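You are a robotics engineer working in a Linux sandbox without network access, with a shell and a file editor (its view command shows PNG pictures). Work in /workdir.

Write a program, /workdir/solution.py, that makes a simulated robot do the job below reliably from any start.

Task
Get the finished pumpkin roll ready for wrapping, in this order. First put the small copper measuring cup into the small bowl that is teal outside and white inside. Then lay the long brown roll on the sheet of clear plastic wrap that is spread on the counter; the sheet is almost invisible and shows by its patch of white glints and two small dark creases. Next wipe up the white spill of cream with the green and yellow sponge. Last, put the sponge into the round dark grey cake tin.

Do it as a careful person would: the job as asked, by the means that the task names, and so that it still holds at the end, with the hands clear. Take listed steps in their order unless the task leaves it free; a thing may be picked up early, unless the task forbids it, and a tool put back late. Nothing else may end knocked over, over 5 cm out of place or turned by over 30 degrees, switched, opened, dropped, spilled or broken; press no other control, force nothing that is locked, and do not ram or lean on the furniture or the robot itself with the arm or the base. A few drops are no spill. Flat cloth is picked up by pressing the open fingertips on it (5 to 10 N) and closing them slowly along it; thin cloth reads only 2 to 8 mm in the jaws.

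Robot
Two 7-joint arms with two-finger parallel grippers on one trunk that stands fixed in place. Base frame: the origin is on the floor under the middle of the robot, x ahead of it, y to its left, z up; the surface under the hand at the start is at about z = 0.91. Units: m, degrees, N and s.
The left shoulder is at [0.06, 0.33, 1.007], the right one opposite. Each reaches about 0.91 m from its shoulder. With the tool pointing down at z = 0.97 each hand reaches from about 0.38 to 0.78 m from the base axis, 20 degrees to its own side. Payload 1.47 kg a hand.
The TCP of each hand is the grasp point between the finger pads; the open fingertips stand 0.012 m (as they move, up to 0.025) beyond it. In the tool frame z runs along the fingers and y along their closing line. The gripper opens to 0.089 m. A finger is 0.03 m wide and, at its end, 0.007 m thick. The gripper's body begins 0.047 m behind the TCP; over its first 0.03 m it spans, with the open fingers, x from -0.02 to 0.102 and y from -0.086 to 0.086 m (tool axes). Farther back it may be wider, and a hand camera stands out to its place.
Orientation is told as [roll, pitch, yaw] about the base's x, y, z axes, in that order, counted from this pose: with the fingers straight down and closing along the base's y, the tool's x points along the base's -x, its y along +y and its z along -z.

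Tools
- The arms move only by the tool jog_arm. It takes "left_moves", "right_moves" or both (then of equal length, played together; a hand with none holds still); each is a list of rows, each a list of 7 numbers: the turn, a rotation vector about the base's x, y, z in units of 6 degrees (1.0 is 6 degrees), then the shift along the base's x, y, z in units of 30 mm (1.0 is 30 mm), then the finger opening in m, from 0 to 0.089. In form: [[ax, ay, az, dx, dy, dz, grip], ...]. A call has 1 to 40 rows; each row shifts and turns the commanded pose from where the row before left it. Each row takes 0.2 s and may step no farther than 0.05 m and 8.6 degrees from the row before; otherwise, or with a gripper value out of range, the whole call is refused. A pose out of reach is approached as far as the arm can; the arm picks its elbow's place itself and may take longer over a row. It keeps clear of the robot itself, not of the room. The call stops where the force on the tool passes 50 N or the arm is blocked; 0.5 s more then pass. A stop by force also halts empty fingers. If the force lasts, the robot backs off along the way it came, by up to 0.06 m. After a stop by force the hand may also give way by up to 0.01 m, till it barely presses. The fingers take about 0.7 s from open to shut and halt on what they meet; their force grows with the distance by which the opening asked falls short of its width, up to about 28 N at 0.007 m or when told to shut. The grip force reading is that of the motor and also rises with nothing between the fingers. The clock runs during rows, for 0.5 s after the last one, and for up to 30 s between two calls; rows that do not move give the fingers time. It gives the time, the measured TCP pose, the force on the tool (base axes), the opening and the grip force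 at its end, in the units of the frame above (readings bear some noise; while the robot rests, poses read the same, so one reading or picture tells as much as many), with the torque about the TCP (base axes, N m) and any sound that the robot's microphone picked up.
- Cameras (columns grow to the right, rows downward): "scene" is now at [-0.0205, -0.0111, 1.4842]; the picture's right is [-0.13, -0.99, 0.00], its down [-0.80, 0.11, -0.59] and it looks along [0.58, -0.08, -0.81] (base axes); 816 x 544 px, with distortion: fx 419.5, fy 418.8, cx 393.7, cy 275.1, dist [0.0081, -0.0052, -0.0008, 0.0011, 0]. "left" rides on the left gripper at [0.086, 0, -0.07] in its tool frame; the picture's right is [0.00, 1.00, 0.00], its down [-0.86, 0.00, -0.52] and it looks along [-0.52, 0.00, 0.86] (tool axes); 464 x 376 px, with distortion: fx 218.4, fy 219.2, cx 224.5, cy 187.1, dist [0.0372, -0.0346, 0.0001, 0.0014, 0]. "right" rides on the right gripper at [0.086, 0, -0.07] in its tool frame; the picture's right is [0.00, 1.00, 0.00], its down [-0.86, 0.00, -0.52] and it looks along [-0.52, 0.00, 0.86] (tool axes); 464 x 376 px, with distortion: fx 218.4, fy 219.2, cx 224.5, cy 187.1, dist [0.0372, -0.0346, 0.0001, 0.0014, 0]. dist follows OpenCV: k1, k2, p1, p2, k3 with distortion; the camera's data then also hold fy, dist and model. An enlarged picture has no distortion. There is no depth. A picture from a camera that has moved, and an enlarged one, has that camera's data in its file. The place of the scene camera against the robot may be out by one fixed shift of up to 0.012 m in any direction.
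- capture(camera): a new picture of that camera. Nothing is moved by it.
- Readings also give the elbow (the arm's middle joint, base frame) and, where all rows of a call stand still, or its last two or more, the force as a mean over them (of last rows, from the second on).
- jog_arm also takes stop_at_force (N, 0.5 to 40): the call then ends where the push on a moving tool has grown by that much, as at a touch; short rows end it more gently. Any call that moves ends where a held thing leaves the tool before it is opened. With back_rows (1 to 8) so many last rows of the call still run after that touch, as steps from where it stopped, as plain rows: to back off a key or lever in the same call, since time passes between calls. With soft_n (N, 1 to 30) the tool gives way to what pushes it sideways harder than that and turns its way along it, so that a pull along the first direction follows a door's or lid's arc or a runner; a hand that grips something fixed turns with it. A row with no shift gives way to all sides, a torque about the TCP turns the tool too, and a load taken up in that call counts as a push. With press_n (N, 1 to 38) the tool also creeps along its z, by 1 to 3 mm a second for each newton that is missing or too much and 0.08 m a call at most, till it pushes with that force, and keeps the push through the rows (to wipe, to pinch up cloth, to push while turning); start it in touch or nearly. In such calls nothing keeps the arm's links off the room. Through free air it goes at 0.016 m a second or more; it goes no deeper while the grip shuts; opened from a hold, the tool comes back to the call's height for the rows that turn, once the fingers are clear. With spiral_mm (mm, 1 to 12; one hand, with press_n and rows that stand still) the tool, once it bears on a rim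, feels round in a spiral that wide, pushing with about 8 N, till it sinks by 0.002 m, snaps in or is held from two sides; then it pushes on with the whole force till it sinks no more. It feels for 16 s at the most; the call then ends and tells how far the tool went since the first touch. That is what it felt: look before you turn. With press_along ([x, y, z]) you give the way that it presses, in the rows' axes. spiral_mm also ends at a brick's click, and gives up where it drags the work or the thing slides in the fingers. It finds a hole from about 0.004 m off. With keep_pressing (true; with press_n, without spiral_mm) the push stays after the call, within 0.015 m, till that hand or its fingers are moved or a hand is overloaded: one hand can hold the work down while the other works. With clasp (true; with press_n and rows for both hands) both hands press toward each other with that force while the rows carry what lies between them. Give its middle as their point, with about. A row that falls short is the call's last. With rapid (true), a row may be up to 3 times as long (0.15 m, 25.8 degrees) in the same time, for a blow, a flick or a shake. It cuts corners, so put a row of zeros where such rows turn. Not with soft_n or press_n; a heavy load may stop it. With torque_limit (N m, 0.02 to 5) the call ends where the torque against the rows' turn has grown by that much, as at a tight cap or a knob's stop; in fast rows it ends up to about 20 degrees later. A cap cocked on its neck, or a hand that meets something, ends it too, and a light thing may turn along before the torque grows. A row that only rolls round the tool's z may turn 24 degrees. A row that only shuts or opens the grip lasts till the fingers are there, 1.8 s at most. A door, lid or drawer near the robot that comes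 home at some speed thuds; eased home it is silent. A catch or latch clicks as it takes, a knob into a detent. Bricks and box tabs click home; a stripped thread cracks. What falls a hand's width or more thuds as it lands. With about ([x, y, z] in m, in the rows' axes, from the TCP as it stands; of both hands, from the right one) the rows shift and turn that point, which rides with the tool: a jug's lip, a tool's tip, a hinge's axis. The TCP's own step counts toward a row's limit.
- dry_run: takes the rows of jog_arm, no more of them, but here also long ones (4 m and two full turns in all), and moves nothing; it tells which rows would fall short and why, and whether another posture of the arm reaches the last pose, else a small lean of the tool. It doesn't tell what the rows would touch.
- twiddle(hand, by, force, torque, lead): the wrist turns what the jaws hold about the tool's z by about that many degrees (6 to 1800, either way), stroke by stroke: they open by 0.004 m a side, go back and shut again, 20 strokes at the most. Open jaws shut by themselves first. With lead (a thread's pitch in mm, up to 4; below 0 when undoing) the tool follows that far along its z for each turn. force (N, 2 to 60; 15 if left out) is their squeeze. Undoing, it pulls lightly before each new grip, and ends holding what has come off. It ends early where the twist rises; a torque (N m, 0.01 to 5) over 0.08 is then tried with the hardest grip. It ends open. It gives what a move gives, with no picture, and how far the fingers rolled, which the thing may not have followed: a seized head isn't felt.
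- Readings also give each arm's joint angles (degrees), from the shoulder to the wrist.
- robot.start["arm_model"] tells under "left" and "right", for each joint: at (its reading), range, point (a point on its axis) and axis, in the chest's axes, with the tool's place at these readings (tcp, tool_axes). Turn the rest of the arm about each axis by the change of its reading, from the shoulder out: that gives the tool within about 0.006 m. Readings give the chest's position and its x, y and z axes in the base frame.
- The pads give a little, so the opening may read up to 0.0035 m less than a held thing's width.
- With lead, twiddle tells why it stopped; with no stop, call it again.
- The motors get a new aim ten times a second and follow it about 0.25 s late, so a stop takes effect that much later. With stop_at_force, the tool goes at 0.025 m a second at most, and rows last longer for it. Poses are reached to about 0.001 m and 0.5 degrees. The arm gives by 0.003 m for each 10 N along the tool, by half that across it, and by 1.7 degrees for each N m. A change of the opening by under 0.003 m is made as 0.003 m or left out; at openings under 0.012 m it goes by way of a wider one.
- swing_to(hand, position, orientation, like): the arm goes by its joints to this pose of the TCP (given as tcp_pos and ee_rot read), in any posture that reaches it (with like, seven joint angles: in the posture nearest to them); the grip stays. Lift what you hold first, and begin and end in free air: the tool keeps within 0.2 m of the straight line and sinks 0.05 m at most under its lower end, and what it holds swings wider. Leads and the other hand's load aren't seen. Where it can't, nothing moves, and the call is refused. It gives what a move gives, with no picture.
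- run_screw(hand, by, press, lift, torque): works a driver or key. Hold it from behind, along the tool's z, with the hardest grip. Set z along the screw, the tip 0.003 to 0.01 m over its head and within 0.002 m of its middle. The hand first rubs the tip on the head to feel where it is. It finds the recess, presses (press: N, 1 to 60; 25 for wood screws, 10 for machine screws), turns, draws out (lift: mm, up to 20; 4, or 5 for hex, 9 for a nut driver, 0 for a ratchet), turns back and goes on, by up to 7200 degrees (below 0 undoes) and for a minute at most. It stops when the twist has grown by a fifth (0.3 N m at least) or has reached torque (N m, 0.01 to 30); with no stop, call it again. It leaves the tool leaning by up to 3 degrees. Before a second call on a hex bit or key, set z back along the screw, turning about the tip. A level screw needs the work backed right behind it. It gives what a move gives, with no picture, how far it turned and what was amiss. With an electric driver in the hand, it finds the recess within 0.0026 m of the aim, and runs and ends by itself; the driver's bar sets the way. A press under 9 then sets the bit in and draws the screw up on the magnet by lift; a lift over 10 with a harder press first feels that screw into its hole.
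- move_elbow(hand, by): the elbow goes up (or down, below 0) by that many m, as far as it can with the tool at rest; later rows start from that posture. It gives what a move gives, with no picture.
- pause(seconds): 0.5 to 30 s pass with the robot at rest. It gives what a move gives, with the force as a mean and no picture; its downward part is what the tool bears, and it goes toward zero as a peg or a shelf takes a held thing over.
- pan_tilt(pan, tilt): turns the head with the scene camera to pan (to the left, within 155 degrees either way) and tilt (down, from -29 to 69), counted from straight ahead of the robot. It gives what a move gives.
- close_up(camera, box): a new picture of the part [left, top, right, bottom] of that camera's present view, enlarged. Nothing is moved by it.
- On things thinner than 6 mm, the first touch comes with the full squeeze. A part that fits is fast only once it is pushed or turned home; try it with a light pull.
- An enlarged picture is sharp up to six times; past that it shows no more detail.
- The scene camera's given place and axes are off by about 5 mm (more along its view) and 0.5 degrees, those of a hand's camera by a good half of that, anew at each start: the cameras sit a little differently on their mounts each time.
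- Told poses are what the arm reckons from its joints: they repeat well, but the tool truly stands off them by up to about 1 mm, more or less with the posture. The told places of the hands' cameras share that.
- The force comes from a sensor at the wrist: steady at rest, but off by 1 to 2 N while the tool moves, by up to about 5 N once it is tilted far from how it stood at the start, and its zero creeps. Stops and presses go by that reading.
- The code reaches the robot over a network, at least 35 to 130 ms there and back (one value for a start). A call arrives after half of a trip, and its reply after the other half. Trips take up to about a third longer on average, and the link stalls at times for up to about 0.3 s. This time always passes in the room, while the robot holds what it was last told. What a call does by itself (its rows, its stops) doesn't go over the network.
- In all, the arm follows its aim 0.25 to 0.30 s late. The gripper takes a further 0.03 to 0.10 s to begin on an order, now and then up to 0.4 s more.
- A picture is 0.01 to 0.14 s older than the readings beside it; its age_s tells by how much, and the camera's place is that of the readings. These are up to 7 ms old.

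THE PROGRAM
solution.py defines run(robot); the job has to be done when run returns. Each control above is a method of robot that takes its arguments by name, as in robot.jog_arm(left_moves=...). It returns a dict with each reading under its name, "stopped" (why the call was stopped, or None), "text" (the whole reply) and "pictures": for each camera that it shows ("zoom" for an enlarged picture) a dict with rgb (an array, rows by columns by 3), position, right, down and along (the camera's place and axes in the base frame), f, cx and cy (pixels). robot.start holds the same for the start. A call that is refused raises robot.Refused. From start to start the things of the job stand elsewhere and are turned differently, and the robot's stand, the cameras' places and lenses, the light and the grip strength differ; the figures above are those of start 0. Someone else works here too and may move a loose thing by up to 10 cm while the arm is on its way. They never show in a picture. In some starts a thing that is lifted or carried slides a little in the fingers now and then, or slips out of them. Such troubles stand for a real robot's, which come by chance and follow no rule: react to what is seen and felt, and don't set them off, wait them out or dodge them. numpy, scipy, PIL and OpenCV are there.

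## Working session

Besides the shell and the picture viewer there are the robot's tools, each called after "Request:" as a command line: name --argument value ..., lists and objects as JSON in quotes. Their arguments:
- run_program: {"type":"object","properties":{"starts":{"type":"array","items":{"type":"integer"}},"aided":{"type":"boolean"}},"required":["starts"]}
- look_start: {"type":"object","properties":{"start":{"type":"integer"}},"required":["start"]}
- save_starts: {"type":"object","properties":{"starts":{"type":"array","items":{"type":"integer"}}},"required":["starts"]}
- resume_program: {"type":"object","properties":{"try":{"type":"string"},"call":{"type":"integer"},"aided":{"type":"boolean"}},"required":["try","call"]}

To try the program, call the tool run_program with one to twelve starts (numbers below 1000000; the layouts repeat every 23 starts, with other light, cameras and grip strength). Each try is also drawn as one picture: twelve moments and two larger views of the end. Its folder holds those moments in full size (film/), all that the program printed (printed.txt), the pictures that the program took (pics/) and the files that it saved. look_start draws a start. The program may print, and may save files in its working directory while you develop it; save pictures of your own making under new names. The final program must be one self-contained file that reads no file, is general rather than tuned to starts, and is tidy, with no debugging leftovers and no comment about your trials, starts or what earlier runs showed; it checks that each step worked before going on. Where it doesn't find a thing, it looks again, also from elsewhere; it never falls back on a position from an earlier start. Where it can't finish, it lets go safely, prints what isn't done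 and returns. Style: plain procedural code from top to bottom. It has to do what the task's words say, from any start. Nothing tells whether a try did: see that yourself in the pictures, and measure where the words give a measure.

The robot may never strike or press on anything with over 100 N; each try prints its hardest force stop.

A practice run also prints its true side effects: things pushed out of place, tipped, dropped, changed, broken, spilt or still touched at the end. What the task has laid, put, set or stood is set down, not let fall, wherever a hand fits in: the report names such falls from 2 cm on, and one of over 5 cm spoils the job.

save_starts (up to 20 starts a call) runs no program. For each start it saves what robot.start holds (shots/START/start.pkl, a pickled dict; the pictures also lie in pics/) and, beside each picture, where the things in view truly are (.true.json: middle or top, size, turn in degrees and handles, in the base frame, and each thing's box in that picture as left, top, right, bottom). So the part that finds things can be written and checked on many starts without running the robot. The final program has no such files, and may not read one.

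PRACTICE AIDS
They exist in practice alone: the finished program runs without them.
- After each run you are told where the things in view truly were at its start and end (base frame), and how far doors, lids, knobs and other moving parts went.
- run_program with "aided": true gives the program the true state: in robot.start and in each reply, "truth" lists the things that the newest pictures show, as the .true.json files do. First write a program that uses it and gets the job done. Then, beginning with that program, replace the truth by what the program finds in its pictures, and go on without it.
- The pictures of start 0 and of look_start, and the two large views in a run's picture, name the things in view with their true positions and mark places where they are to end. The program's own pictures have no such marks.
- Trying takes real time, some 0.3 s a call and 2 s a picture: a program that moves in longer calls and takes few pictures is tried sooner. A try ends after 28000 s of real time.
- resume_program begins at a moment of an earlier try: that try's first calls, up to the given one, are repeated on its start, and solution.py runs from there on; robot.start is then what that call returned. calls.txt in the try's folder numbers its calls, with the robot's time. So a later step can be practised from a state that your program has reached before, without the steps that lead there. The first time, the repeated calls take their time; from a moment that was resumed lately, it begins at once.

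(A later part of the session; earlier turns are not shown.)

```bash
cd /workdir; ls runs; cat src/vision.py
```

```text
003_start0
004_start0
005_start0
006_start0
006_start1
006_start2
006_start4
007_start0
007_start1
007_start4
007_start9
009_start1
009_start10
009_start12
009_start14
009_start17
009_start2
009_start20
009_start5
009_start6
009_start8
010_start0
010_start5
011_start0
012_start0
013_start0
014_start10
014_start14
014_start15
014_start17
014_start2
014_start5
import cv2
import numpy as np
from scipy import ndimage
from scipy.spatial.transform import Rotation

# Measures of the things (m). Heights are counted from the floor.
TOP = 0.91
CUP_R, CUP_RIM = 0.027, TOP + 0.030
BOWL_R, BOWL_RIM = 0.073, TOP + 0.068
TIN_R, TIN_RIM = 0.103, TOP + 0.075
ROLL_SIZE, ROLL_TOP = (0.25, 0.08), TOP + 0.072
SPONGE_SIZE, SPONGE_TOP = (0.09, 0.06), TOP + 0.032
COUNTER = (0.12, 1.0, -1.1, 1.1)


# ---------------------------------------------------------------- pictures

def heading(degrees):
    return np.array([np.cos(np.radians(degrees)), np.sin(np.radians(degrees))])


def bearing(vector):
    return np.degrees(np.arctan2(vector[1], vector[0]))


def around(place, half):
    return place[0] - half, place[0] + half, place[1] - half, place[1] + half


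def disc(radius):
    steps = np.arange(-int(radius), int(radius) + 1)
    return (np.hypot(*np.meshgrid(steps, steps)) <= radius).astype(np.uint8)


def project(pic, points):
    """Pixel columns and rows of points in the base frame."""
    offset = points - pic['position']
    depth = np.maximum(offset @ pic['along'], 1e-3)
    x, y = offset @ pic['right'] / depth, offset @ pic['down'] / depth
    k1, k2, p1, p2, k3 = pic.get('dist', np.zeros(5))
    r2 = np.minimum(x * x + y * y, 2.5)
    gain = 1 + r2 * (k1 + r2 * (k2 + r2 * k3))
    u = (x * gain + 2 * p1 * x * y + p2 * (r2 + 2 * x * x)) * pic['f'] + pic['cx']
    v = (y * gain + 2 * p2 * x * y + p1 * (r2 + 2 * y * y)) * pic.get('fy', pic['f']) + pic['cy']
    return u.astype(np.float32), v.astype(np.float32)


def tones(rgb):
    """Redness, blueness and brightness (logarithms), counted from the beige of the counter."""
    r, g, b = np.moveaxis(np.log(rgb.astype(np.float32) + 8), 2, 0)
    beige = (abs(r - g - 0.14) < 0.15) & (abs(b - g + 0.21) < 0.16) & (g > 4.5)
    values = np.dstack([r - g, b - g, g])
    return values - np.median(values[beige] if beige.any() else values.reshape(-1, 3), axis=0)


def flatten(pic, image, z, area, cell):
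    """An image as seen from straight above on the plane z (NaN out of view), with each cell's x, y."""
    x, y = np.meshgrid(np.arange(area[0], area[1], cell), np.arange(area[2], area[3], cell), indexing='ij')
    u, v = project(pic, np.dstack([x, y, np.full_like(x, z)]))
    flat = cv2.remap(image, u, v, cv2.INTER_LINEAR, borderMode=cv2.BORDER_REPLICATE)
    flat[(u < 0) | (v < 0) | (u > image.shape[1] - 1) | (v > image.shape[0] - 1)] = np.nan
    return flat, np.dstack([x, y])


def plan(pic, z, area, cell):
    flat, xy = flatten(pic, tones(pic['rgb']), z, area, cell)
    return *np.moveaxis(flat, 2, 0), xy


def is_bare(red, blue, light):
    return (abs(red + 0.02) < 0.13) & (abs(blue - 0.03) < 0.2) & (abs(light + 0.05) < 0.5)


def ring_match(channels, radius):
    """For each cell, the share of a circle round it along which an edge runs."""
    edges = 0
    for channel in channels:
        smooth = cv2.GaussianBlur(channel, (5, 5), 0.8)
        gx, gy = cv2.Sobel(smooth, -1, 1, 0) / 8, cv2.Sobel(smooth, -1, 0, 1) / 8
        edges = edges + np.nan_to_num(gx + 1j * gy) ** 2
    edges = edges / (abs(edges) + 0.03 ** 2)
    steps = np.arange(-int(radius) - 2, int(radius) + 3)
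    offset = steps[None, :] + 1j * steps[:, None]
    weight = np.exp(-((abs(offset) - radius) / 0.8) ** 2)
    kernel = weight / weight.sum() * np.exp(2j * np.angle(offset))
    return cv2.filter2D(edges.real, -1, kernel.real) + cv2.filter2D(edges.imag, -1, kernel.imag)


def share(mask, inner, outer):
    """For each cell, the share of the mask between two distances from it."""
    kernel = disc(outer) - np.pad(disc(inner), int(outer) - int(inner)) * (inner > 0)
    return cv2.filter2D(mask.astype(np.float32), -1, kernel / kernel.sum(), borderType=cv2.BORDER_CONSTANT)


def peak(score, xy):
    """The place of the highest score, or None if nothing scores."""
    i, j = np.unravel_index(np.argmax(score), score.shape)
    if score[i, j] < 0.02:
        return None
    near = np.s_[max(i - 1, 0):i + 2, max(j - 1, 0):j + 2]
    weight = np.maximum(score[near] - 0.7 * score[i, j], 0)
    return {'xy': np.average(xy[near], (0, 1), weight), 'score': score[i, j]}


def blobs(mask, xy, least):
    """Middle, direction, length, width and area of each patch of the mask."""
    labels = ndimage.label(mask)[0]
    cell = xy[1, 0, 0] - xy[0, 0, 0]
    for index in np.flatnonzero(np.bincount(labels[mask], minlength=1) * cell ** 2 > least):
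        points = xy[labels == index]
        middle, sides, angle = cv2.minAreaRect((points * 1000).astype(np.float32))
        yield {'xy': np.array(middle) / 1000, 'yaw': (angle + 90 * (sides[1] > sides[0]) + 90) % 180 - 90,
               'size': np.sort(sides)[::-1] / 1000 + cell, 'area': len(points) * cell ** 2,
               'points': points, 'mask': labels == index}


def best(found):
    return max(found, key=lambda thing: thing['score'], default=None)


def best_sized(mask, xy, size):
    """The patch of the mask that is most like a full oblong of this size."""
    return best({**blob, 'score': blob['area'] / np.prod(blob['size']) - 0.7 * abs(np.log(blob['size'] / size)).sum()}
                for blob in blobs(mask, xy, 0.4 * size[0] * size[1]))


def tidy_mask(mask, close, thin):
    """The mask with gaps and holes filled, and thin parts taken off (in cells)."""
    mask = ndimage.binary_fill_holes(cv2.morphologyEx(mask.astype(np.uint8), cv2.MORPH_CLOSE, disc(close)))
    return cv2.morphologyEx(mask.astype(np.uint8), cv2.MORPH_OPEN, disc(thin)) > 0


# ---------------------------------------------------------------- the things

def is_copper(red, blue, light):
    return (red > 0.33) & (blue < -0.08) & (red > 0.12 - 0.62 * blue) & (red + 0.3 * light > 0.2)


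def see_cup(pic, area):
    """A small copper patch with plain ground round it."""
    cell = 0.003
    red, blue, light, xy = plan(pic, CUP_RIM - 0.008, area, cell)
    copper = is_copper(red, blue, light)
    plain = (abs(red + 0.04) < 0.18) & (blue > -0.25) & (light > -0.7)
    inside, ring = share(copper, 0, CUP_R / cell), (1.6 * CUP_R / cell, 2.2 * CUP_R / cell)
    cup = peak(1.6 * inside * np.clip(2 * share(plain, *ring) - 0.4, 0, 1) - 3 * share(copper, *ring), xy)
    return cup and {**cup, **cup_shape(pic, cup['xy'])}


def cup_shape(pic, place):
    """The middle of the cup's rim and the way its handle points; of a cup on its side, its long way."""
    cell = 0.0015
    red, blue, light, xy = plan(pic, CUP_RIM, around(place, 0.08), cell)
    distance = np.linalg.norm(xy - place, axis=2)
    rim = peak(ring_match([red, blue, light], CUP_R / cell) * (distance < 0.018), xy)
    if rim is None or rim['score'] < 0.65:
        body = blobs(tidy_mask(is_copper(red, blue, light) & (distance < 0.05), 5, 2), xy, 0.0002)
        body = max(body, key=lambda blob: blob['area'], default={'xy': place, 'yaw': 0.0})
        return {'xy': body['xy'], 'yaw': body['yaw'], 'upright': False}
    colours = np.nan_to_num(np.dstack([2 * red, blue, light]))
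    contrast = {}
    for yaw in range(0, 360, 5):
        along, across = (xy - rim['xy']) @ heading(yaw), (xy - rim['xy']) @ heading(yaw + 90)
        beside, in_line = abs(along - 0.038) < 0.006, abs(across) < 0.007
        tab = colours[beside & in_line].mean(axis=0)
        borders = (beside & (abs(across - 0.016) < 0.004), beside & (abs(across + 0.016) < 0.004),
                   in_line & (abs(along - 0.054) < 0.004))
        contrast[yaw] = min(np.linalg.norm(tab - colours[border].mean(axis=0)) for border in borders)
    return {'xy': rim['xy'], 'yaw': max(contrast, key=contrast.get), 'upright': True}


def see_bowl(pic, area):
    """A circle of the bowl's size that is white inside; teal shows unless it is seen from above."""
    cell = 0.003
    red, blue, light, xy = plan(pic, BOWL_RIM, area, cell)
    radius = BOWL_R / cell
    white = share((abs(red + 0.1) < 0.13) & (blue > 0.04) & (light > -0.45), 0.5 * radius, 0.9 * radius)
    teal = share((red < -0.24) & (blue > 0.03) & (light > -1.1), 0.9 * radius, 1.4 * radius)
    from_above = np.linalg.norm(xy - pic['position'][:2], axis=2) < 0.5 * (pic['position'][2] - BOWL_RIM)
    score = ring_match([2 * red, 2 * blue, light], radius) * np.clip(1.5 * white, 0, 1)
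    return peak(score * np.clip(0.5 + 6 * teal + from_above, 0, 1), xy)


def see_tin(pic, area):
    """A circle of the tin's size, dark grey inside, with counter round it; the sponge may hide a part."""
    cell = 0.004
    red, blue, light, xy = plan(pic, TIN_RIM, area, cell)
    radius = TIN_R / cell
    shown = ~((red < -0.35) | ((blue < -0.35) & (red < 0.05)))
    grey = share((abs(red + 0.1) < 0.17) & (blue > 0.05) & (light < -0.35), 0, 0.9 * radius)
    grey /= np.maximum(share(shown, 0, 0.9 * radius), 0.25)
    rim = ring_match([red, blue, light], radius) / np.maximum(share(shown, radius - 1, radius + 1), 0.4)
    outside = share(is_bare(red, blue, light), 1.1 * radius, 1.4 * radius)
    return peak(rim * grey * np.clip(2.5 * outside, 0, 1), xy)


def see_roll(pic, area):
    """An orange-brown oblong of the roll's size; its place is midway between its flanks."""
    red, blue, light, xy = plan(pic, ROLL_TOP, area, 0.002)
    crust = (red - 0.5 * blue > 0.22) & (red > 0.06) & (blue < -0.12) & (light + 0.8 * red > -0.45)
    roll = best_sized(tidy_mask(crust, 4, 10), xy, ROLL_SIZE)
    if roll:
        offsets, across = roll['points'] - roll['xy'], heading(roll['yaw'] + 90)
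        waist = offsets[np.argsort(abs(offsets @ heading(roll['yaw'])))[:len(offsets) // 3]]
        roll['xy'] = roll['xy'] + across * np.mean(waist @ across)
    return roll


def see_sponge(pic, area):
    red, blue, light, xy = plan(pic, SPONGE_TOP, area, 0.002)
    return best_sized(tidy_mask((red < -0.35) & (blue < 0.05), 2, 3), xy, SPONGE_SIZE)


def see_spill(pic, area):
    """An even, sharply edged patch that is whiter than the bare counter round it."""
    red, blue, light, xy = plan(pic, TOP, area, 0.002)
    white = cv2.medianBlur(np.nan_to_num(blue - red + 0.5 * light), 5)
    excess = white - cv2.morphologyEx(np.maximum(white, -0.1), cv2.MORPH_OPEN, np.ones((45, 45)))
    bare, pale = is_bare(red, blue, light), (red > -0.28) & (blue > 0) & (light > -0.1)
    found = []
    for level in (0.06, 0.1, 0.16, 0.26):
        for blob in blobs(tidy_mask((excess > level) & pale, 1, 4), xy, 0.0012):
            if blob['size'][0] > min(0.14, 2.2 * blob['size'][1]) or blob['area'] < 0.62 * np.prod(blob['size']):
                continue
            inside = blob['mask'].astype(np.uint8)
            depth = cv2.distanceTransform(inside, cv2.DIST_L2, 3) - cv2.distanceTransform(1 - inside, cv2.DIST_L2, 3)
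            step = np.percentile(white[abs(depth - 3) < 1.1], 25) - np.percentile(white[abs(depth + 3) < 1.1], 75)
            sharp = max(step, 0) / (abs(step) + 2 * white[depth > 2].std() + 0.03)
            found.append({**blob, 'score': sharp * bare[abs(depth + 6) < 4].mean() * min(blob['area'] / 0.003, 1)})
    return best(found)


def cream_left(pic, spill):
    """The area of white slivers and pale film where the spill was."""
    cell = 0.001
    red, blue, light, xy = plan(pic, TOP, around(spill['xy'], 0.1), cell)
    pale = cv2.medianBlur(np.nan_to_num(blue - red), 5)
    bare = cv2.morphologyEx(np.maximum(cv2.blur(pale, (7, 7)), -0.15), cv2.MORPH_OPEN, np.ones((75, 75)))
    zone = np.linalg.norm(xy - spill['xy'], axis=2) < spill['size'][0] / 2 + 0.015
    return np.sum((pale - bare > 0.12) & zone) * cell ** 2


def see_glints(pic):
    """The places of the small white glints on the bare counter in an enlarged picture."""
    rgb = pic['rgb']
    gleam = np.log((rgb[..., 2] + 8.0) / (cv2.medianBlur(rgb, 9)[..., 2] + 8.0))
    bare = is_bare(*np.moveaxis(tones(cv2.medianBlur(rgb, 5)), 2, 0))
    bare = cv2.erode(bare.astype(np.uint8), np.ones((13, 13))) > 0
    grain = np.median(abs(gleam[bare])) if bare.any() else 0
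    v, u = np.nonzero(bare & (gleam > max(0.1, 6.7 * grain)))
    rays = pic['f'] * pic['along'] + np.outer(u - pic['cx'], pic['right']) + np.outer(v - pic['cy'], pic['down'])
    return (pic['position'] + rays * (TOP - pic['position'][2]) / rays[:, 2:])[:, :2]


def glint_patch(glints):
    """The largest patch of the counter that is strewn with glints."""
    cell = 0.01
    rows, columns = np.arange(COUNTER[0], COUNTER[1], cell), np.arange(COUNTER[2], COUNTER[3], cell)
    xy = np.dstack(np.meshgrid(rows[1:], columns[1:], indexing='ij')) - cell / 2
    strewn = np.histogram2d(*glints.T, [rows, columns])[0] > 0
    strewn &= share(strewn, 0, 4) > 0.07
    return best({**blob, 'xy': blob['points'].mean(axis=0), 'score': blob['area']}
                for blob in blobs(tidy_mask(strewn, 5, 2), xy, 0.01))


def centred_on_fingers(pic):
    """A hand's picture with the camera's place corrected sideways by the fully open fingertips."""
    row, middle, scale = int(pic['cy'] + 0.33 * pic['f']), int(pic['cx']), pic['f']
    near, far = int(0.26 * scale), int(0.5 * scale)
    grey = np.log(pic['rgb'][row - 18:row + 18].mean(axis=2) + 20)
    slope = cv2.Sobel(cv2.GaussianBlur(grey, (5, 5), 1), -1, 1, 0)
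    left = middle - far + slope[:, middle - far:middle - near].argmax(axis=1)
    right = middle + near + slope[:, middle + near:middle + far].argmin(axis=1)
    offsets = (left + right) / 2 - pic['cx']
    if np.ptp(np.percentile(offsets, [20, 80])) > 1.5:
        return pic
    return {**pic, 'position': pic['position'] - pic['right'] * np.median(offsets) * 0.12 / scale}


SEE = {'cup': see_cup, 'bowl': see_bowl, 'roll': see_roll, 'spill': see_spill, 'sponge': see_sponge, 'tin': see_tin}
```

```bash
cd /workdir; cat src/arms.py; cat src/build.sh
```

```text
# ---------------------------------------------------------------- arms

SHOULDER = {'left': np.array([0.06, 0.33]), 'right': np.array([0.06, -0.33])}
DOWN = np.diag([-1.0, 1.0, -1.0])
CAMERA = np.array([0.086, 0.0, -0.07])
OPEN = 0.089
CLEAR = TOP + 0.27

reading = {}    # the newest readings
aim = {}        # the commanded pose of each hand
opening = {}    # the commanded opening of each hand
taken_at = {}   # for a hand that holds something, the pose at which it took it
known = {}      # the newest sighting of each thing


def pose(xy, z, yaw, lean):
    """A TCP pose: the camera is on the side that yaw names, and the fingers lean that way."""
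    return np.array([*xy, z]), Rotation.from_euler('yz', [lean, yaw + 180], degrees=True).as_matrix() @ DOWN


def at_height(goal, z):
    return np.array([*goal[0][:2], z]), goal[1]


def measured(hand):
    turn = Rotation.from_euler('xyz', reading[hand + '_ee_rot'], degrees=True)
    return np.array(reading[hand + '_tcp_pos']), turn.as_matrix() @ DOWN


def difference(start, goal):
    return goal[0] - start[0], Rotation.from_matrix(goal[1] @ start[1].T).as_rotvec(degrees=True)


def outward(hand, place):
    return bearing(place - SHOULDER[hand])


def nearest_hand(*places):
    return min(SHOULDER, key=lambda hand: max(np.linalg.norm(place - SHOULDER[hand]) for place in places))


def rows_through(hand, poses, step):
    rows = []
    for start, goal in zip([aim[hand], *poses], poses):
        shift, turn = difference(start, goal)
        count = 1 + int(max(np.linalg.norm(shift) / step, np.linalg.norm(turn) / (200 * step)))
        rows += [[*(turn / 6 / count).tolist(), *(shift / 0.03 / count).tolist(), opening[hand]]] * count
    return rows


def in_reach(robot, hand, *poses):
    reply = robot.dry_run(**{hand + '_moves': rows_through(hand, poses, 2.0)})
    return 'every row is in reach' in reply['text']


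def move(robot, hand, *poses, step=0.04, **options):
    """Goes through the poses in straight lines; returns whether nothing stopped it."""
    rows = rows_through(hand, poses, step)
    for first in range(0, len(rows), 40):
        reading.update(robot.jog_arm(**{hand + '_moves': rows[first:first + 40]}, **options))
        if reading['stopped']:
            break
    shift, turn = difference(measured(hand), poses[-1])
    astray = np.linalg.norm(shift) > 0.005 or np.linalg.norm(turn) > 2
    aim[hand] = measured(hand) if reading['stopped'] or astray or 'press_n' in options else poses[-1]
    return not reading['stopped']


def set_height(robot, hand, z, **options):
    return move(robot, hand, at_height(aim[hand], z), **options)


def feel_down(robot, hand, z, force):
    """Sinks slowly to z or to a touch, and returns the height reached."""
    set_height(robot, hand, z, step=0.003, stop_at_force=force)
    return reading[hand + '_tcp_pos'][2]


def set_fingers(robot, hand, *widths):
    reading.update(robot.jog_arm(**{hand + '_moves': [[0, 0, 0, 0, 0, 0, width] for width in widths]}))
    opening[hand] = widths[-1]


def travel(robot, hand, goal):
    """Goes to a high pose over the top of what stands on the counter, with the other hand out of the way."""
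    for other in SHOULDER:
        if other != hand:
            park(robot, other)
    rise(robot, hand)
    return move(robot, hand, goal)


def rise(robot, hand):
    """Goes straight up to a clear height, leaning as much as the reach demands."""
    place = aim[hand][0]
    if place[2] > CLEAR - 0.02:
        return
    goal = at_height(aim[hand], CLEAR)
    for lean in (15, 25, 35):
        if in_reach(robot, hand, goal):
            break
        goal = pose(place[:2], CLEAR, outward(hand, place[:2]), lean)
    move(robot, hand, at_height(aim[hand], max(place[2], TOP + 0.12)), goal)


def park_pose(hand):
    return pose((0.42, 1.1 * SHOULDER[hand][1]), TOP + 0.42, 0, 10)


def park(robot, hand):
    if np.linalg.norm(aim[hand][0] - park_pose(hand)[0]) > 0.01:
        rise(robot, hand)
        move(robot, hand, park_pose(hand))


def get_ready(robot):
    """Raises both hands and brings the arms into a posture with room to turn."""
    reading.update(robot.start)
    for hand in SHOULDER:
        aim[hand], opening[hand] = measured(hand), OPEN
        set_height(robot, hand, max(aim[hand][0][2], TOP + 0.39))
    waiting = list(SHOULDER)
    for hand in waiting * 2:
        if hand not in waiting:
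            continue
        position, axes = park_pose(hand)
        orientation = Rotation.from_matrix(axes @ DOWN).as_euler('xyz', degrees=True)
        try:
            reading.update(robot.swing_to(hand=hand, position=position.tolist(), orientation=orientation.tolist(),
                                          like=[0, -20, 0, 80, 0, 100, 0]))
        except robot.Refused:
            continue
        aim[hand] = measured(hand) if reading['stopped'] else (position, axes)
        waiting.remove(hand)


def release(robot, hand, width):
    """Opens no wider than needed, rises out of the way and opens fully."""
    set_fingers(robot, hand, width)
    taken_at.pop(hand, None)
    set_height(robot, hand, max(aim[hand][0][2], TOP + 0.13), step=0.02)
    set_fingers(robot, hand, OPEN)


# ---------------------------------------------------------------- looking for things

def picture(robot, camera):
    return robot.capture(camera=camera)['pictures'][camera]


def enlarged(robot, hand, place, half):
    """An enlarged picture from a hand's camera, of the counter within some distance of a place."""
    pic = picture(robot, hand)
    spot = np.array([*place, TOP])
    u, v = project(pic, spot)
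    span = half * pic['f'] / np.linalg.norm(spot - pic['position'])
    height, width = pic['rgb'].shape[:2]
    box = np.clip([u - 1.2 * span, v - span, u + 1.2 * span, v + span], 0, [width, height, width, height])
    return robot.close_up(camera=hand, box=[int(edge) for edge in box])['pictures']['zoom']


def look_at(robot, hand, place, height=0.38):
    """Brings a hand's camera to that height over the counter, with the place in view beyond the fingers."""
    distance = np.linalg.norm(place - SHOULDER[hand])
    axes = pose(place, TOP, outward(hand, place), np.clip((distance - 0.33) * 120, 0, 31))[1]
    ray = axes @ [-0.1 if hand in taken_at else -0.27, 0, 1]
    position = np.array([*place, TOP]) + ray * height / ray[2] - axes @ CAMERA
    out = position[:2] - SHOULDER[hand]
    position[:2] = SHOULDER[hand] + out * np.clip(np.linalg.norm(out), 0.24, 0.64) / np.linalg.norm(out)
    position[2] = max(position[2], CLEAR + 0.02 * (hand in taken_at))
    travel(robot, hand, (position, axes))


def sight(pic, name, place, least):
    """The thing in this picture near the place, or None; a sighting is noted."""
    thing = SEE[name](pic, around(place, 0.28))
    if thing is None or thing['score'] < least:
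        return None
    known[name] = thing
    return thing


def survey(robot, names):
    """With the hands parked, notes the likeliest place of each thing in the pictures of all cameras."""
    for hand in SHOULDER:
        park(robot, hand)
    pics = [picture(robot, camera) for camera in ('scene', *SHOULDER)]
    for name in names:
        thing = best(filter(None, (SEE[name](pic, COUNTER) for pic in pics)))
        if thing and thing['score'] > 0.3:
            known[name] = thing


def spots(near):
    """Places from which the whole counter within reach is seen, the nearest first."""
    grid = [np.array([x, y]) for x in (0.36, 0.64) for y in np.arange(-0.8, 0.81, 0.32) if x < 0.5 or abs(y) < 0.7]
    return sorted(grid, key=lambda spot: np.linalg.norm(spot - near))


def guesses(robot, name):
    """Places worth a close look: the last sighting, what a new survey and the head find, then everywhere."""
    last = known.pop(name, None)
    if last:
        yield last['xy']
    survey(robot, [name])
    if name in known:
        yield known.pop(name)['xy']
    for pan in (-40, 40, 0):
        robot.pan_tilt(pan=pan, tilt=48)
        thing = SEE[name](picture(robot, 'scene'), COUNTER)
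        if thing and thing['score'] > 0.3:
            yield thing['xy']
    yield from spots(last['xy'] if last else np.array([0.4, 0.0]))


def find(robot, name, hand=None):
    """The thing as a hand's camera sees it from above."""
    for place in guesses(robot, name):
        for _ in range(3):
            looker = hand if hand and np.linalg.norm(place - SHOULDER[hand]) < 0.85 else nearest_hand(place)
            look_at(robot, looker, place)
            thing = sight(picture(robot, looker), name, place, 0.25)
            if thing is None:
                break
            if np.linalg.norm(thing['xy'] - place) < 0.04 and thing['score'] > 0.45:
                return thing
            place = known.pop(name)['xy']
    raise RuntimeError(f'the {name} was not found')


def rough_place(robot, name):
    return (known.get(name) or find(robot, name))['xy']


def glints_round(robot, place):
    hand = nearest_hand(place)
    look_at(robot, hand, place, 0.45)
    return see_glints(enlarged(robot, hand, place, 0.25))


def find_wrap(robot, near):
    """The sheet, from the glints of several views that close in on its middle."""
    for place in (near, *spots(near)):
        glints = np.zeros((0, 2))
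        for view in range(4):
            glints = np.vstack([glints, glints_round(robot, place)])
            patch = glint_patch(glints)
            if patch is None:
                break
            if view and np.linalg.norm(patch['xy'] - place) < 0.03 and patch['area'] > 0.05:
                return patch
            place = patch['xy']
    raise RuntimeError('the plastic wrap was not found')


def home_in(robot, hand, name, pose_for, z, least):
    """Hovers at z over the thing until it is seen right below; returns the pose for it, or None if it is gone."""
    goal = pose_for(robot, hand, known[name])
    for _ in range(4):
        pic = picture(robot, hand)
        thing = sight(pic if hand in taken_at else centred_on_fingers(pic), name, goal[0][:2], least)
        if thing is None:
            return None
        goal = pose_for(robot, hand, thing)
        shift, turn = difference(aim[hand], at_height(goal, z))
        if np.linalg.norm(shift) > 0.04:
            return None
        move(robot, hand, at_height(goal, z))
        if np.linalg.norm(shift) < 0.008 and np.linalg.norm(turn) < 8:
            return goal
    return None
cd /workdir/src
cat vision.py arms.py steps.py > clean.py
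if [ "$1" = clean ]; then cp clean.py ../solution.py; else (cat clean.py; echo "AUDIT=${2:-0}"; cat debug.py) > ../solution.py; fi
python -m py_compile ../solution.py && wc -l clean.py
```

```bash
cd /workdir; cat src/steps.py; cat src/debug.py
```

```text
# ---------------------------------------------------------------- taking and setting down

HOVER = {'cup': TOP + 0.12, 'roll': TOP + 0.17, 'sponge': TOP + 0.13, 'bowl': TOP + 0.14, 'tin': TOP + 0.2}


def half_turn_toward(yaw, wanted):
    """The yaw or its opposite, whichever is nearer to the wanted one."""
    return wanted + (yaw - wanted + 90) % 180 - 90


def first_in_reach(robot, hand, goals, hover_z):
    for goal in goals:
        if in_reach(robot, hand, at_height(goal, hover_z), goal):
            return goal
    raise RuntimeError(f'a place is out of reach of the {hand} hand')


def grip_pose(robot, hand, place, z, yaw, leans, hover_z):
    """The first reachable pose at the place, with the camera on either end of the given line."""
    yaw = half_turn_toward(yaw, outward(hand, place))
    goals = [pose(place, z, side, lean) for side in (yaw, yaw + 180) for lean in leans]
    return first_in_reach(robot, hand, goals, hover_z)


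def cup_pose(robot, hand, cup):
    out = outward(hand, cup['xy'])
    yaw = half_turn_toward(cup['yaw'], out)
    if cup['upright']:
        yaw += np.clip(out - yaw, -30, 30)
    return grip_pose(robot, hand, cup['xy'], CUP_RIM + 0.003, yaw, (15, 8, 0, 25), HOVER['cup'])


def roll_pose(robot, hand, roll):
    return grip_pose(robot, hand, roll['xy'], TOP + 0.034, roll['yaw'], (10, 18, 3), HOVER['roll'])


def sponge_pose(robot, hand, sponge):
    return grip_pose(robot, hand, sponge['xy'], SPONGE_TOP + 0.002, sponge['yaw'], (4, 0, 14, -8), HOVER['sponge'])


def bowl_pose(robot, hand, bowl):
    goals = [pose(bowl['xy'], TOP + 0.025, outward(hand, bowl['xy']), lean) for lean in (20, 26, 32, 10, 0)]
    return first_in_reach(robot, hand, goals, HOVER['bowl'])


def tin_pose(robot, hand, tin):
    out = outward(hand, tin['xy'])
    goals = [pose(tin['xy'] - 0.01 * heading(out), TOP + 0.03, out, lean) for lean in (6, 14, 24, 0)]
    return first_in_reach(robot, hand, goals, HOVER['tin'])


def come_down_to(robot, hand, goal):
    """Goes to a low pose from straight above, as far as the reach allows."""
    rise(robot, hand)
    for z in (CLEAR, CLEAR - 0.05):
        if in_reach(robot, hand, at_height(goal, z), goal):
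            return move(robot, hand, at_height(goal, z), goal)
    return move(robot, hand, goal)


def reach_round(robot, hand, name, pose_for, width):
    """Brings the open fingers down round the thing; a finger that brushes it is moved aside."""
    come_down_to(robot, hand, at_height(pose_for(robot, hand, find(robot, name, hand)), HOVER[name]))
    goal = home_in(robot, hand, name, pose_for, HOVER[name], 0.4)
    if goal is None:
        return False
    opening[hand], z, closing = width, goal[0][2], goal[1][:, 1]
    set_height(robot, hand, z + 0.05, step=0.02)
    unloaded = np.array(reading[hand + '_wrist_force'])
    for _ in range(6):
        if feel_down(robot, hand, z, 3.0) < z + 0.004:
            taken_at[hand] = aim[hand]
            return True
        sideways = (reading[hand + '_wrist_force'] - unloaded) @ closing
        if abs(sideways) < 0.4:
            break
        move(robot, hand, (aim[hand][0] + 0.002 * np.sign(sideways) * closing + [0, 0, 0.003], goal[1]))
    release(robot, hand, width)
    return False


def still_held(robot, hand):
    """Whether the hand holds its thing; if not, it opens and rises."""
    if reading[hand + '_grasp_force'] > 1.0 and reading[hand + '_grip_width'] > 0.02:
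        return True
    release(robot, hand, min(reading[hand + '_grip_width'] + 0.01, OPEN))
    return False


def carry(robot, hand, *poses, step=0.025):
    move(robot, hand, *poses, step=step)
    return still_held(robot, hand)


def set_down_in(robot, hand, name, pose_for, slack):
    """Carries what the hand holds over the bowl or the tin, lowers it to a touch and lets go."""
    for _ in range(4):
        over = at_height(pose_for(robot, hand, known[name]), HOVER[name])
        if aim[hand][0][2] > HOVER[name]:
            come_down_to(robot, hand, over)
        else:
            move(robot, hand, at_height(aim[hand], HOVER[name]), over, step=0.025)
        if not still_held(robot, hand):
            return
        goal = home_in(robot, hand, name, pose_for, HOVER[name], 0.25)
        if goal:
            if not carry(robot, hand, at_height(goal, TOP + 0.115)):
                return
            if feel_down(robot, hand, goal[0][2], 2.0) < TOP + 0.068:
                release(robot, hand, min(reading[hand + '_grip_width'] + slack, OPEN))
                return
        find(robot, name, hand)
    raise RuntimeError(f'the way into the {name} is blocked')


def lies_in(robot, hand, name, vessel, radius):
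    place = find(robot, vessel, hand)['xy']
    thing = sight(picture(robot, hand), name, place, 0.3)
    return thing is not None and np.linalg.norm(thing['xy'] - place) < radius


# ---------------------------------------------------------------- the job

def put_cup_in_bowl(robot):
    """Returns the place where the cup stood."""
    stood = rough_place(robot, 'cup')
    for _ in range(6):
        hand = nearest_hand(rough_place(robot, 'cup'), rough_place(robot, 'bowl'))
        find(robot, 'bowl', hand)
        if not reach_round(robot, hand, 'cup', cup_pose, 0.08):
            continue
        set_fingers(robot, hand, 0.07, 0.062, 0.054, 0.045 if known['cup']['upright'] else 0.016)
        if still_held(robot, hand):
            set_down_in(robot, hand, 'bowl', bowl_pose, 0.009)
            if lies_in(robot, hand, 'cup', 'bowl', 0.045):
                return stood
    raise RuntimeError('the cup did not come to stay in the bowl')


def lay_roll_on_wrap(robot, first_guess):
    wrap = find_wrap(robot, first_guess)
    for _ in range(6):
        hand = nearest_hand(rough_place(robot, 'roll'), wrap['xy'])
        if not reach_round(robot, hand, 'roll', roll_pose, OPEN):
            continue
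        # The soft roll is squeezed in two light stages, only as far as its weight needs.
        low = aim[hand][0][2]
        set_fingers(robot, hand, 0.082, 0.076, 0.07, 0.064)
        set_height(robot, hand, low + 0.012, step=0.006)
        set_fingers(robot, hand, 0.059, 0.054)
        lifted = at_height(aim[hand], low + 0.06)
        over = np.array([*wrap['xy'], low + 0.06]), lifted[1]
        if not (carry(robot, hand, lifted, step=0.012) and carry(robot, hand, over, step=0.015)):
            continue
        feel_down(robot, hand, low, 7.0)
        release(robot, hand, OPEN)
        known['roll']['xy'] = wrap['xy']
        roll = find(robot, 'roll', hand)
        wrap = glint_patch(np.vstack([glints_round(robot, wrap['xy']), roll['points']]))
        if np.linalg.norm(roll['xy'] - wrap['xy']) < 0.05 and wrap['area'] > 0.05:
            return
        wrap = find_wrap(robot, wrap['xy'])
    raise RuntimeError('the roll did not come to lie on the wrap')


def hold_sponge(robot, *places):
    """The hand that holds the sponge; if none does, the one nearest to it and to the places takes it."""
    for _ in range(6):
        for hand in list(taken_at):
            if still_held(robot, hand):
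                return hand
        hand = nearest_hand(rough_place(robot, 'sponge'), *places)
        if reach_round(robot, hand, 'sponge', sponge_pose, 0.078):
            set_fingers(robot, hand, 0.068, 0.058, 0.047)
            set_height(robot, hand, HOVER['sponge'], step=0.025)
    raise RuntimeError('the sponge could not be picked up')


def rub(robot, hand, spill):
    """Rubs the sponge to and fro over the spill in three lanes that run past the tin."""
    out, held = outward(hand, spill['xy']), taken_at[hand][1]
    goals = []
    for yaw in (half_turn_toward(bearing(known['tin']['xy'] - spill['xy']), out), out):
        turn = Rotation.from_euler('z', yaw - bearing(held[:, 0]), degrees=True)
        goals.append((np.array([*spill['xy'], TOP + 0.06]), turn.as_matrix() @ held))
    goal = first_in_reach(robot, hand, goals, HOVER['sponge'])
    come_down_to(robot, hand, goal)
    if not still_held(robot, hand):
        return
    z = feel_down(robot, hand, TOP + 0.026, 3.0)
    lengthwise, crosswise = heading(bearing(goal[1][:, 0])), heading(bearing(goal[1][:, 1]))
    length, width = (abs((spill['points'] - spill['xy']) @ way).max() for way in (lengthwise, crosswise))
    lane = max(length - 0.028, 0.01)
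    ends = [spill['xy'] + offset * lengthwise + side * (width + 0.02) * crosswise
            for offset in (0, lane, -lane) for side in (1, -1, 1)]
    move(robot, hand, *((np.array([*end, z]), goal[1]) for end in (*ends, spill['xy'])),
         step=0.014, press_n=5, press_along=[0, 0, -1])
    carry(robot, hand, at_height(aim[hand], HOVER['sponge']))


def wipe_spill(robot):
    """Returns whether the counter looks clean afterwards."""
    hand = nearest_hand(*(rough_place(robot, name) for name in ('spill', 'sponge', 'tin')))
    tin, spill = find(robot, 'tin', hand), find(robot, 'spill', hand)
    for attempt in range(4):
        hand = hold_sponge(robot, spill['xy'], tin['xy'])
        rub(robot, hand, spill)
        look_at(robot, hand, spill['xy'] + 0.04 * (attempt % 2) * heading(90), 0.38)
        if cream_left(enlarged(robot, hand, spill['xy'], 0.1), spill) < 0.00002:
            return True
    return False


def put_sponge_in_tin(robot):
    for _ in range(5):
        hand = hold_sponge(robot, rough_place(robot, 'tin'))
        find(robot, 'tin', hand)
        set_down_in(robot, hand, 'tin', tin_pose, 0.026)
        if lies_in(robot, hand, 'sponge', 'tin', 0.07):
            return
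    raise RuntimeError('the sponge did not come to stay in the tin')


def clear_hands(robot):
    """Sets down whatever is still held where it was taken, and parks both hands."""
    for hand, place in list(taken_at.items()):
        move(robot, hand, at_height(aim[hand], max(aim[hand][0][2], TOP + 0.1)))
        move(robot, hand, at_height(place, aim[hand][0][2]), at_height(place, place[0][2] + 0.05), step=0.02)
        feel_down(robot, hand, place[0][2], 4.0)
        release(robot, hand, OPEN)
    for hand in SHOULDER:
        park(robot, hand)


def run(robot):
    to_do = ['cup into bowl', 'roll onto wrap', 'wiping up the spill', 'sponge into tin']
    try:
        get_ready(robot)
        survey(robot, SEE)
        cup_stood = put_cup_in_bowl(robot)
        to_do.remove('cup into bowl')
        lay_roll_on_wrap(robot, cup_stood)
        to_do.remove('roll onto wrap')
        if wipe_spill(robot):
            to_do.remove('wiping up the spill')
        put_sponge_in_tin(robot)
        to_do.remove('sponge into tin')
    except (RuntimeError, robot.Refused) as trouble:
        print(f'Stopped: {trouble}.')
    try:
        clear_hands(robot)
    except robot.Refused as refusal:
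        print(f'The hands could not be parked: {refusal}')
    print(f'Not done: {", ".join(to_do)}.' if to_do else 'All four steps are done.')


# ======== dev logging
import pickle as _pk, traceback as _tb
_P=[]; _T={}; _F=open('log.txt','w'); _ctx=['']
def _log(*a): _F.write(' '.join(str(x) for x in a)+'\n'); _F.flush()
_K=dict(cup='cup',bowl='cereal',tin='tin',roll='roll',sponge='sponge',spill='roll')
class _R:
    def __init__(s,r): s.r=r; s.start=r.start; s.Refused=r.Refused; s.n=0; s.tr(r.start)
    def tr(s,o):
        for t in o.get('truth',None) or []:
            q=_T.get(t['name'])
            if q and np.linalg.norm(np.subtract(q['centre'],t['centre']))>.004 and not any(np.linalg.norm(np.subtract(o[h+'_tcp_pos'],t['centre']))<.05 and o[h+'_grasp_force']>2 for h in SHOULDER if h+'_tcp_pos' in o): _log('   TRUTH',t['name'],q['centre'],'->',t['centre'],t.get('tilt',''))
            _T[t['name']]=t
    def __getattr__(s,n):
        f=getattr(s.r,n)
        def g(**k):
            if AUDIT and n=='jog_arm' and len(k)==1 and any(abs(v)>1e-3 for v in list(k.values())[0][0][:6]) and 'roll' not in _ctx[0]: k['stop_at_force']=4
            o=f(**k); s.n+=1; s.tr(o)
            if n in('capture','close_up'):
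                p=dict(list(o['pictures'].values())[0]); p['rgb']=cv2.imencode('.png',p['rgb'])[1]
                p.update(tag=_tb.extract_stack()[-3].name,cam=k['camera'],truth=o.get('truth',[]),all=dict(_T),n=s.n,ctx=_ctx[0],zoom=n=='close_up'); _P.append(p)
            elif n=='dry_run':
                if 'every row' not in o['text']: _log(s.n,'dry',_tb.extract_stack()[-3].name,o['text'][:110].replace('\n',' '))
            else:
                h=k.get('hand') or ('left' if 'left_moves' in k else 'right')
                _log(s.n,'%.1f'%o['time'],'/'.join(x.name for x in _tb.extract_stack()[-4:-1] if x.name!='move'),h[0],np.round(o[h+'_tcp_pos'],3).tolist(),[round(v) for v in o[h+'_ee_rot']],'F',o[h+'_wrist_force'],'w',o[h+'_grip_width'],o[h+'_grasp_force'],'STOP '+o['stopped'][:90] if o['stopped'] else '', [v for kk,v in o.items() if 'sound' in kk or 'heard' in kk] or '')
            return o
        return g
def _wrap(name,f):
    def g(pic,area):
        r=f(pic,area); t=[t for k,t in _T.items() if _K[name] in k]; e=''
        if _P: _P[-1].setdefault('want',[]).append((name,area))
        if r and t and name!='spill':
            c=np.array(t[0]['centre'][:2])-(.009*heading(t[0]['yaw']) if name=='cup' else 0); e='err '+str(np.round((r['xy']-c)*1e3,1))
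        _log('   see',name,r and {k:np.round(np.asarray(v,float),3).tolist() for k,v in r.items() if k not in('points','mask')},e); return r
    return g
for _n in SEE: SEE[_n]=_wrap(_n,SEE[_n])
_gp=glint_patch
def glint_patch(g):
    r=_gp(g); _log('   wrap',len(g),r and (np.round(r['xy'],3),round(r['area'],3))); return r
_cl=cream_left
def cream_left(p,s):
    r=_cl(p,s); _log('   cream cm2',round(r*1e4,2)); return r
def _step(f):
    def g(*a): _ctx[0]=f.__name__; _log('==',f.__name__); return f(*a)
    return g
put_cup_in_bowl,lay_roll_on_wrap,wipe_spill,put_sponge_in_tin=map(_step,(put_cup_in_bowl,lay_roll_on_wrap,wipe_spill,put_sponge_in_tin))
_run=run
def run(robot):
    try: _run(_R(robot))
    finally: _pk.dump(_P,open('pics.pkl','wb'))
```

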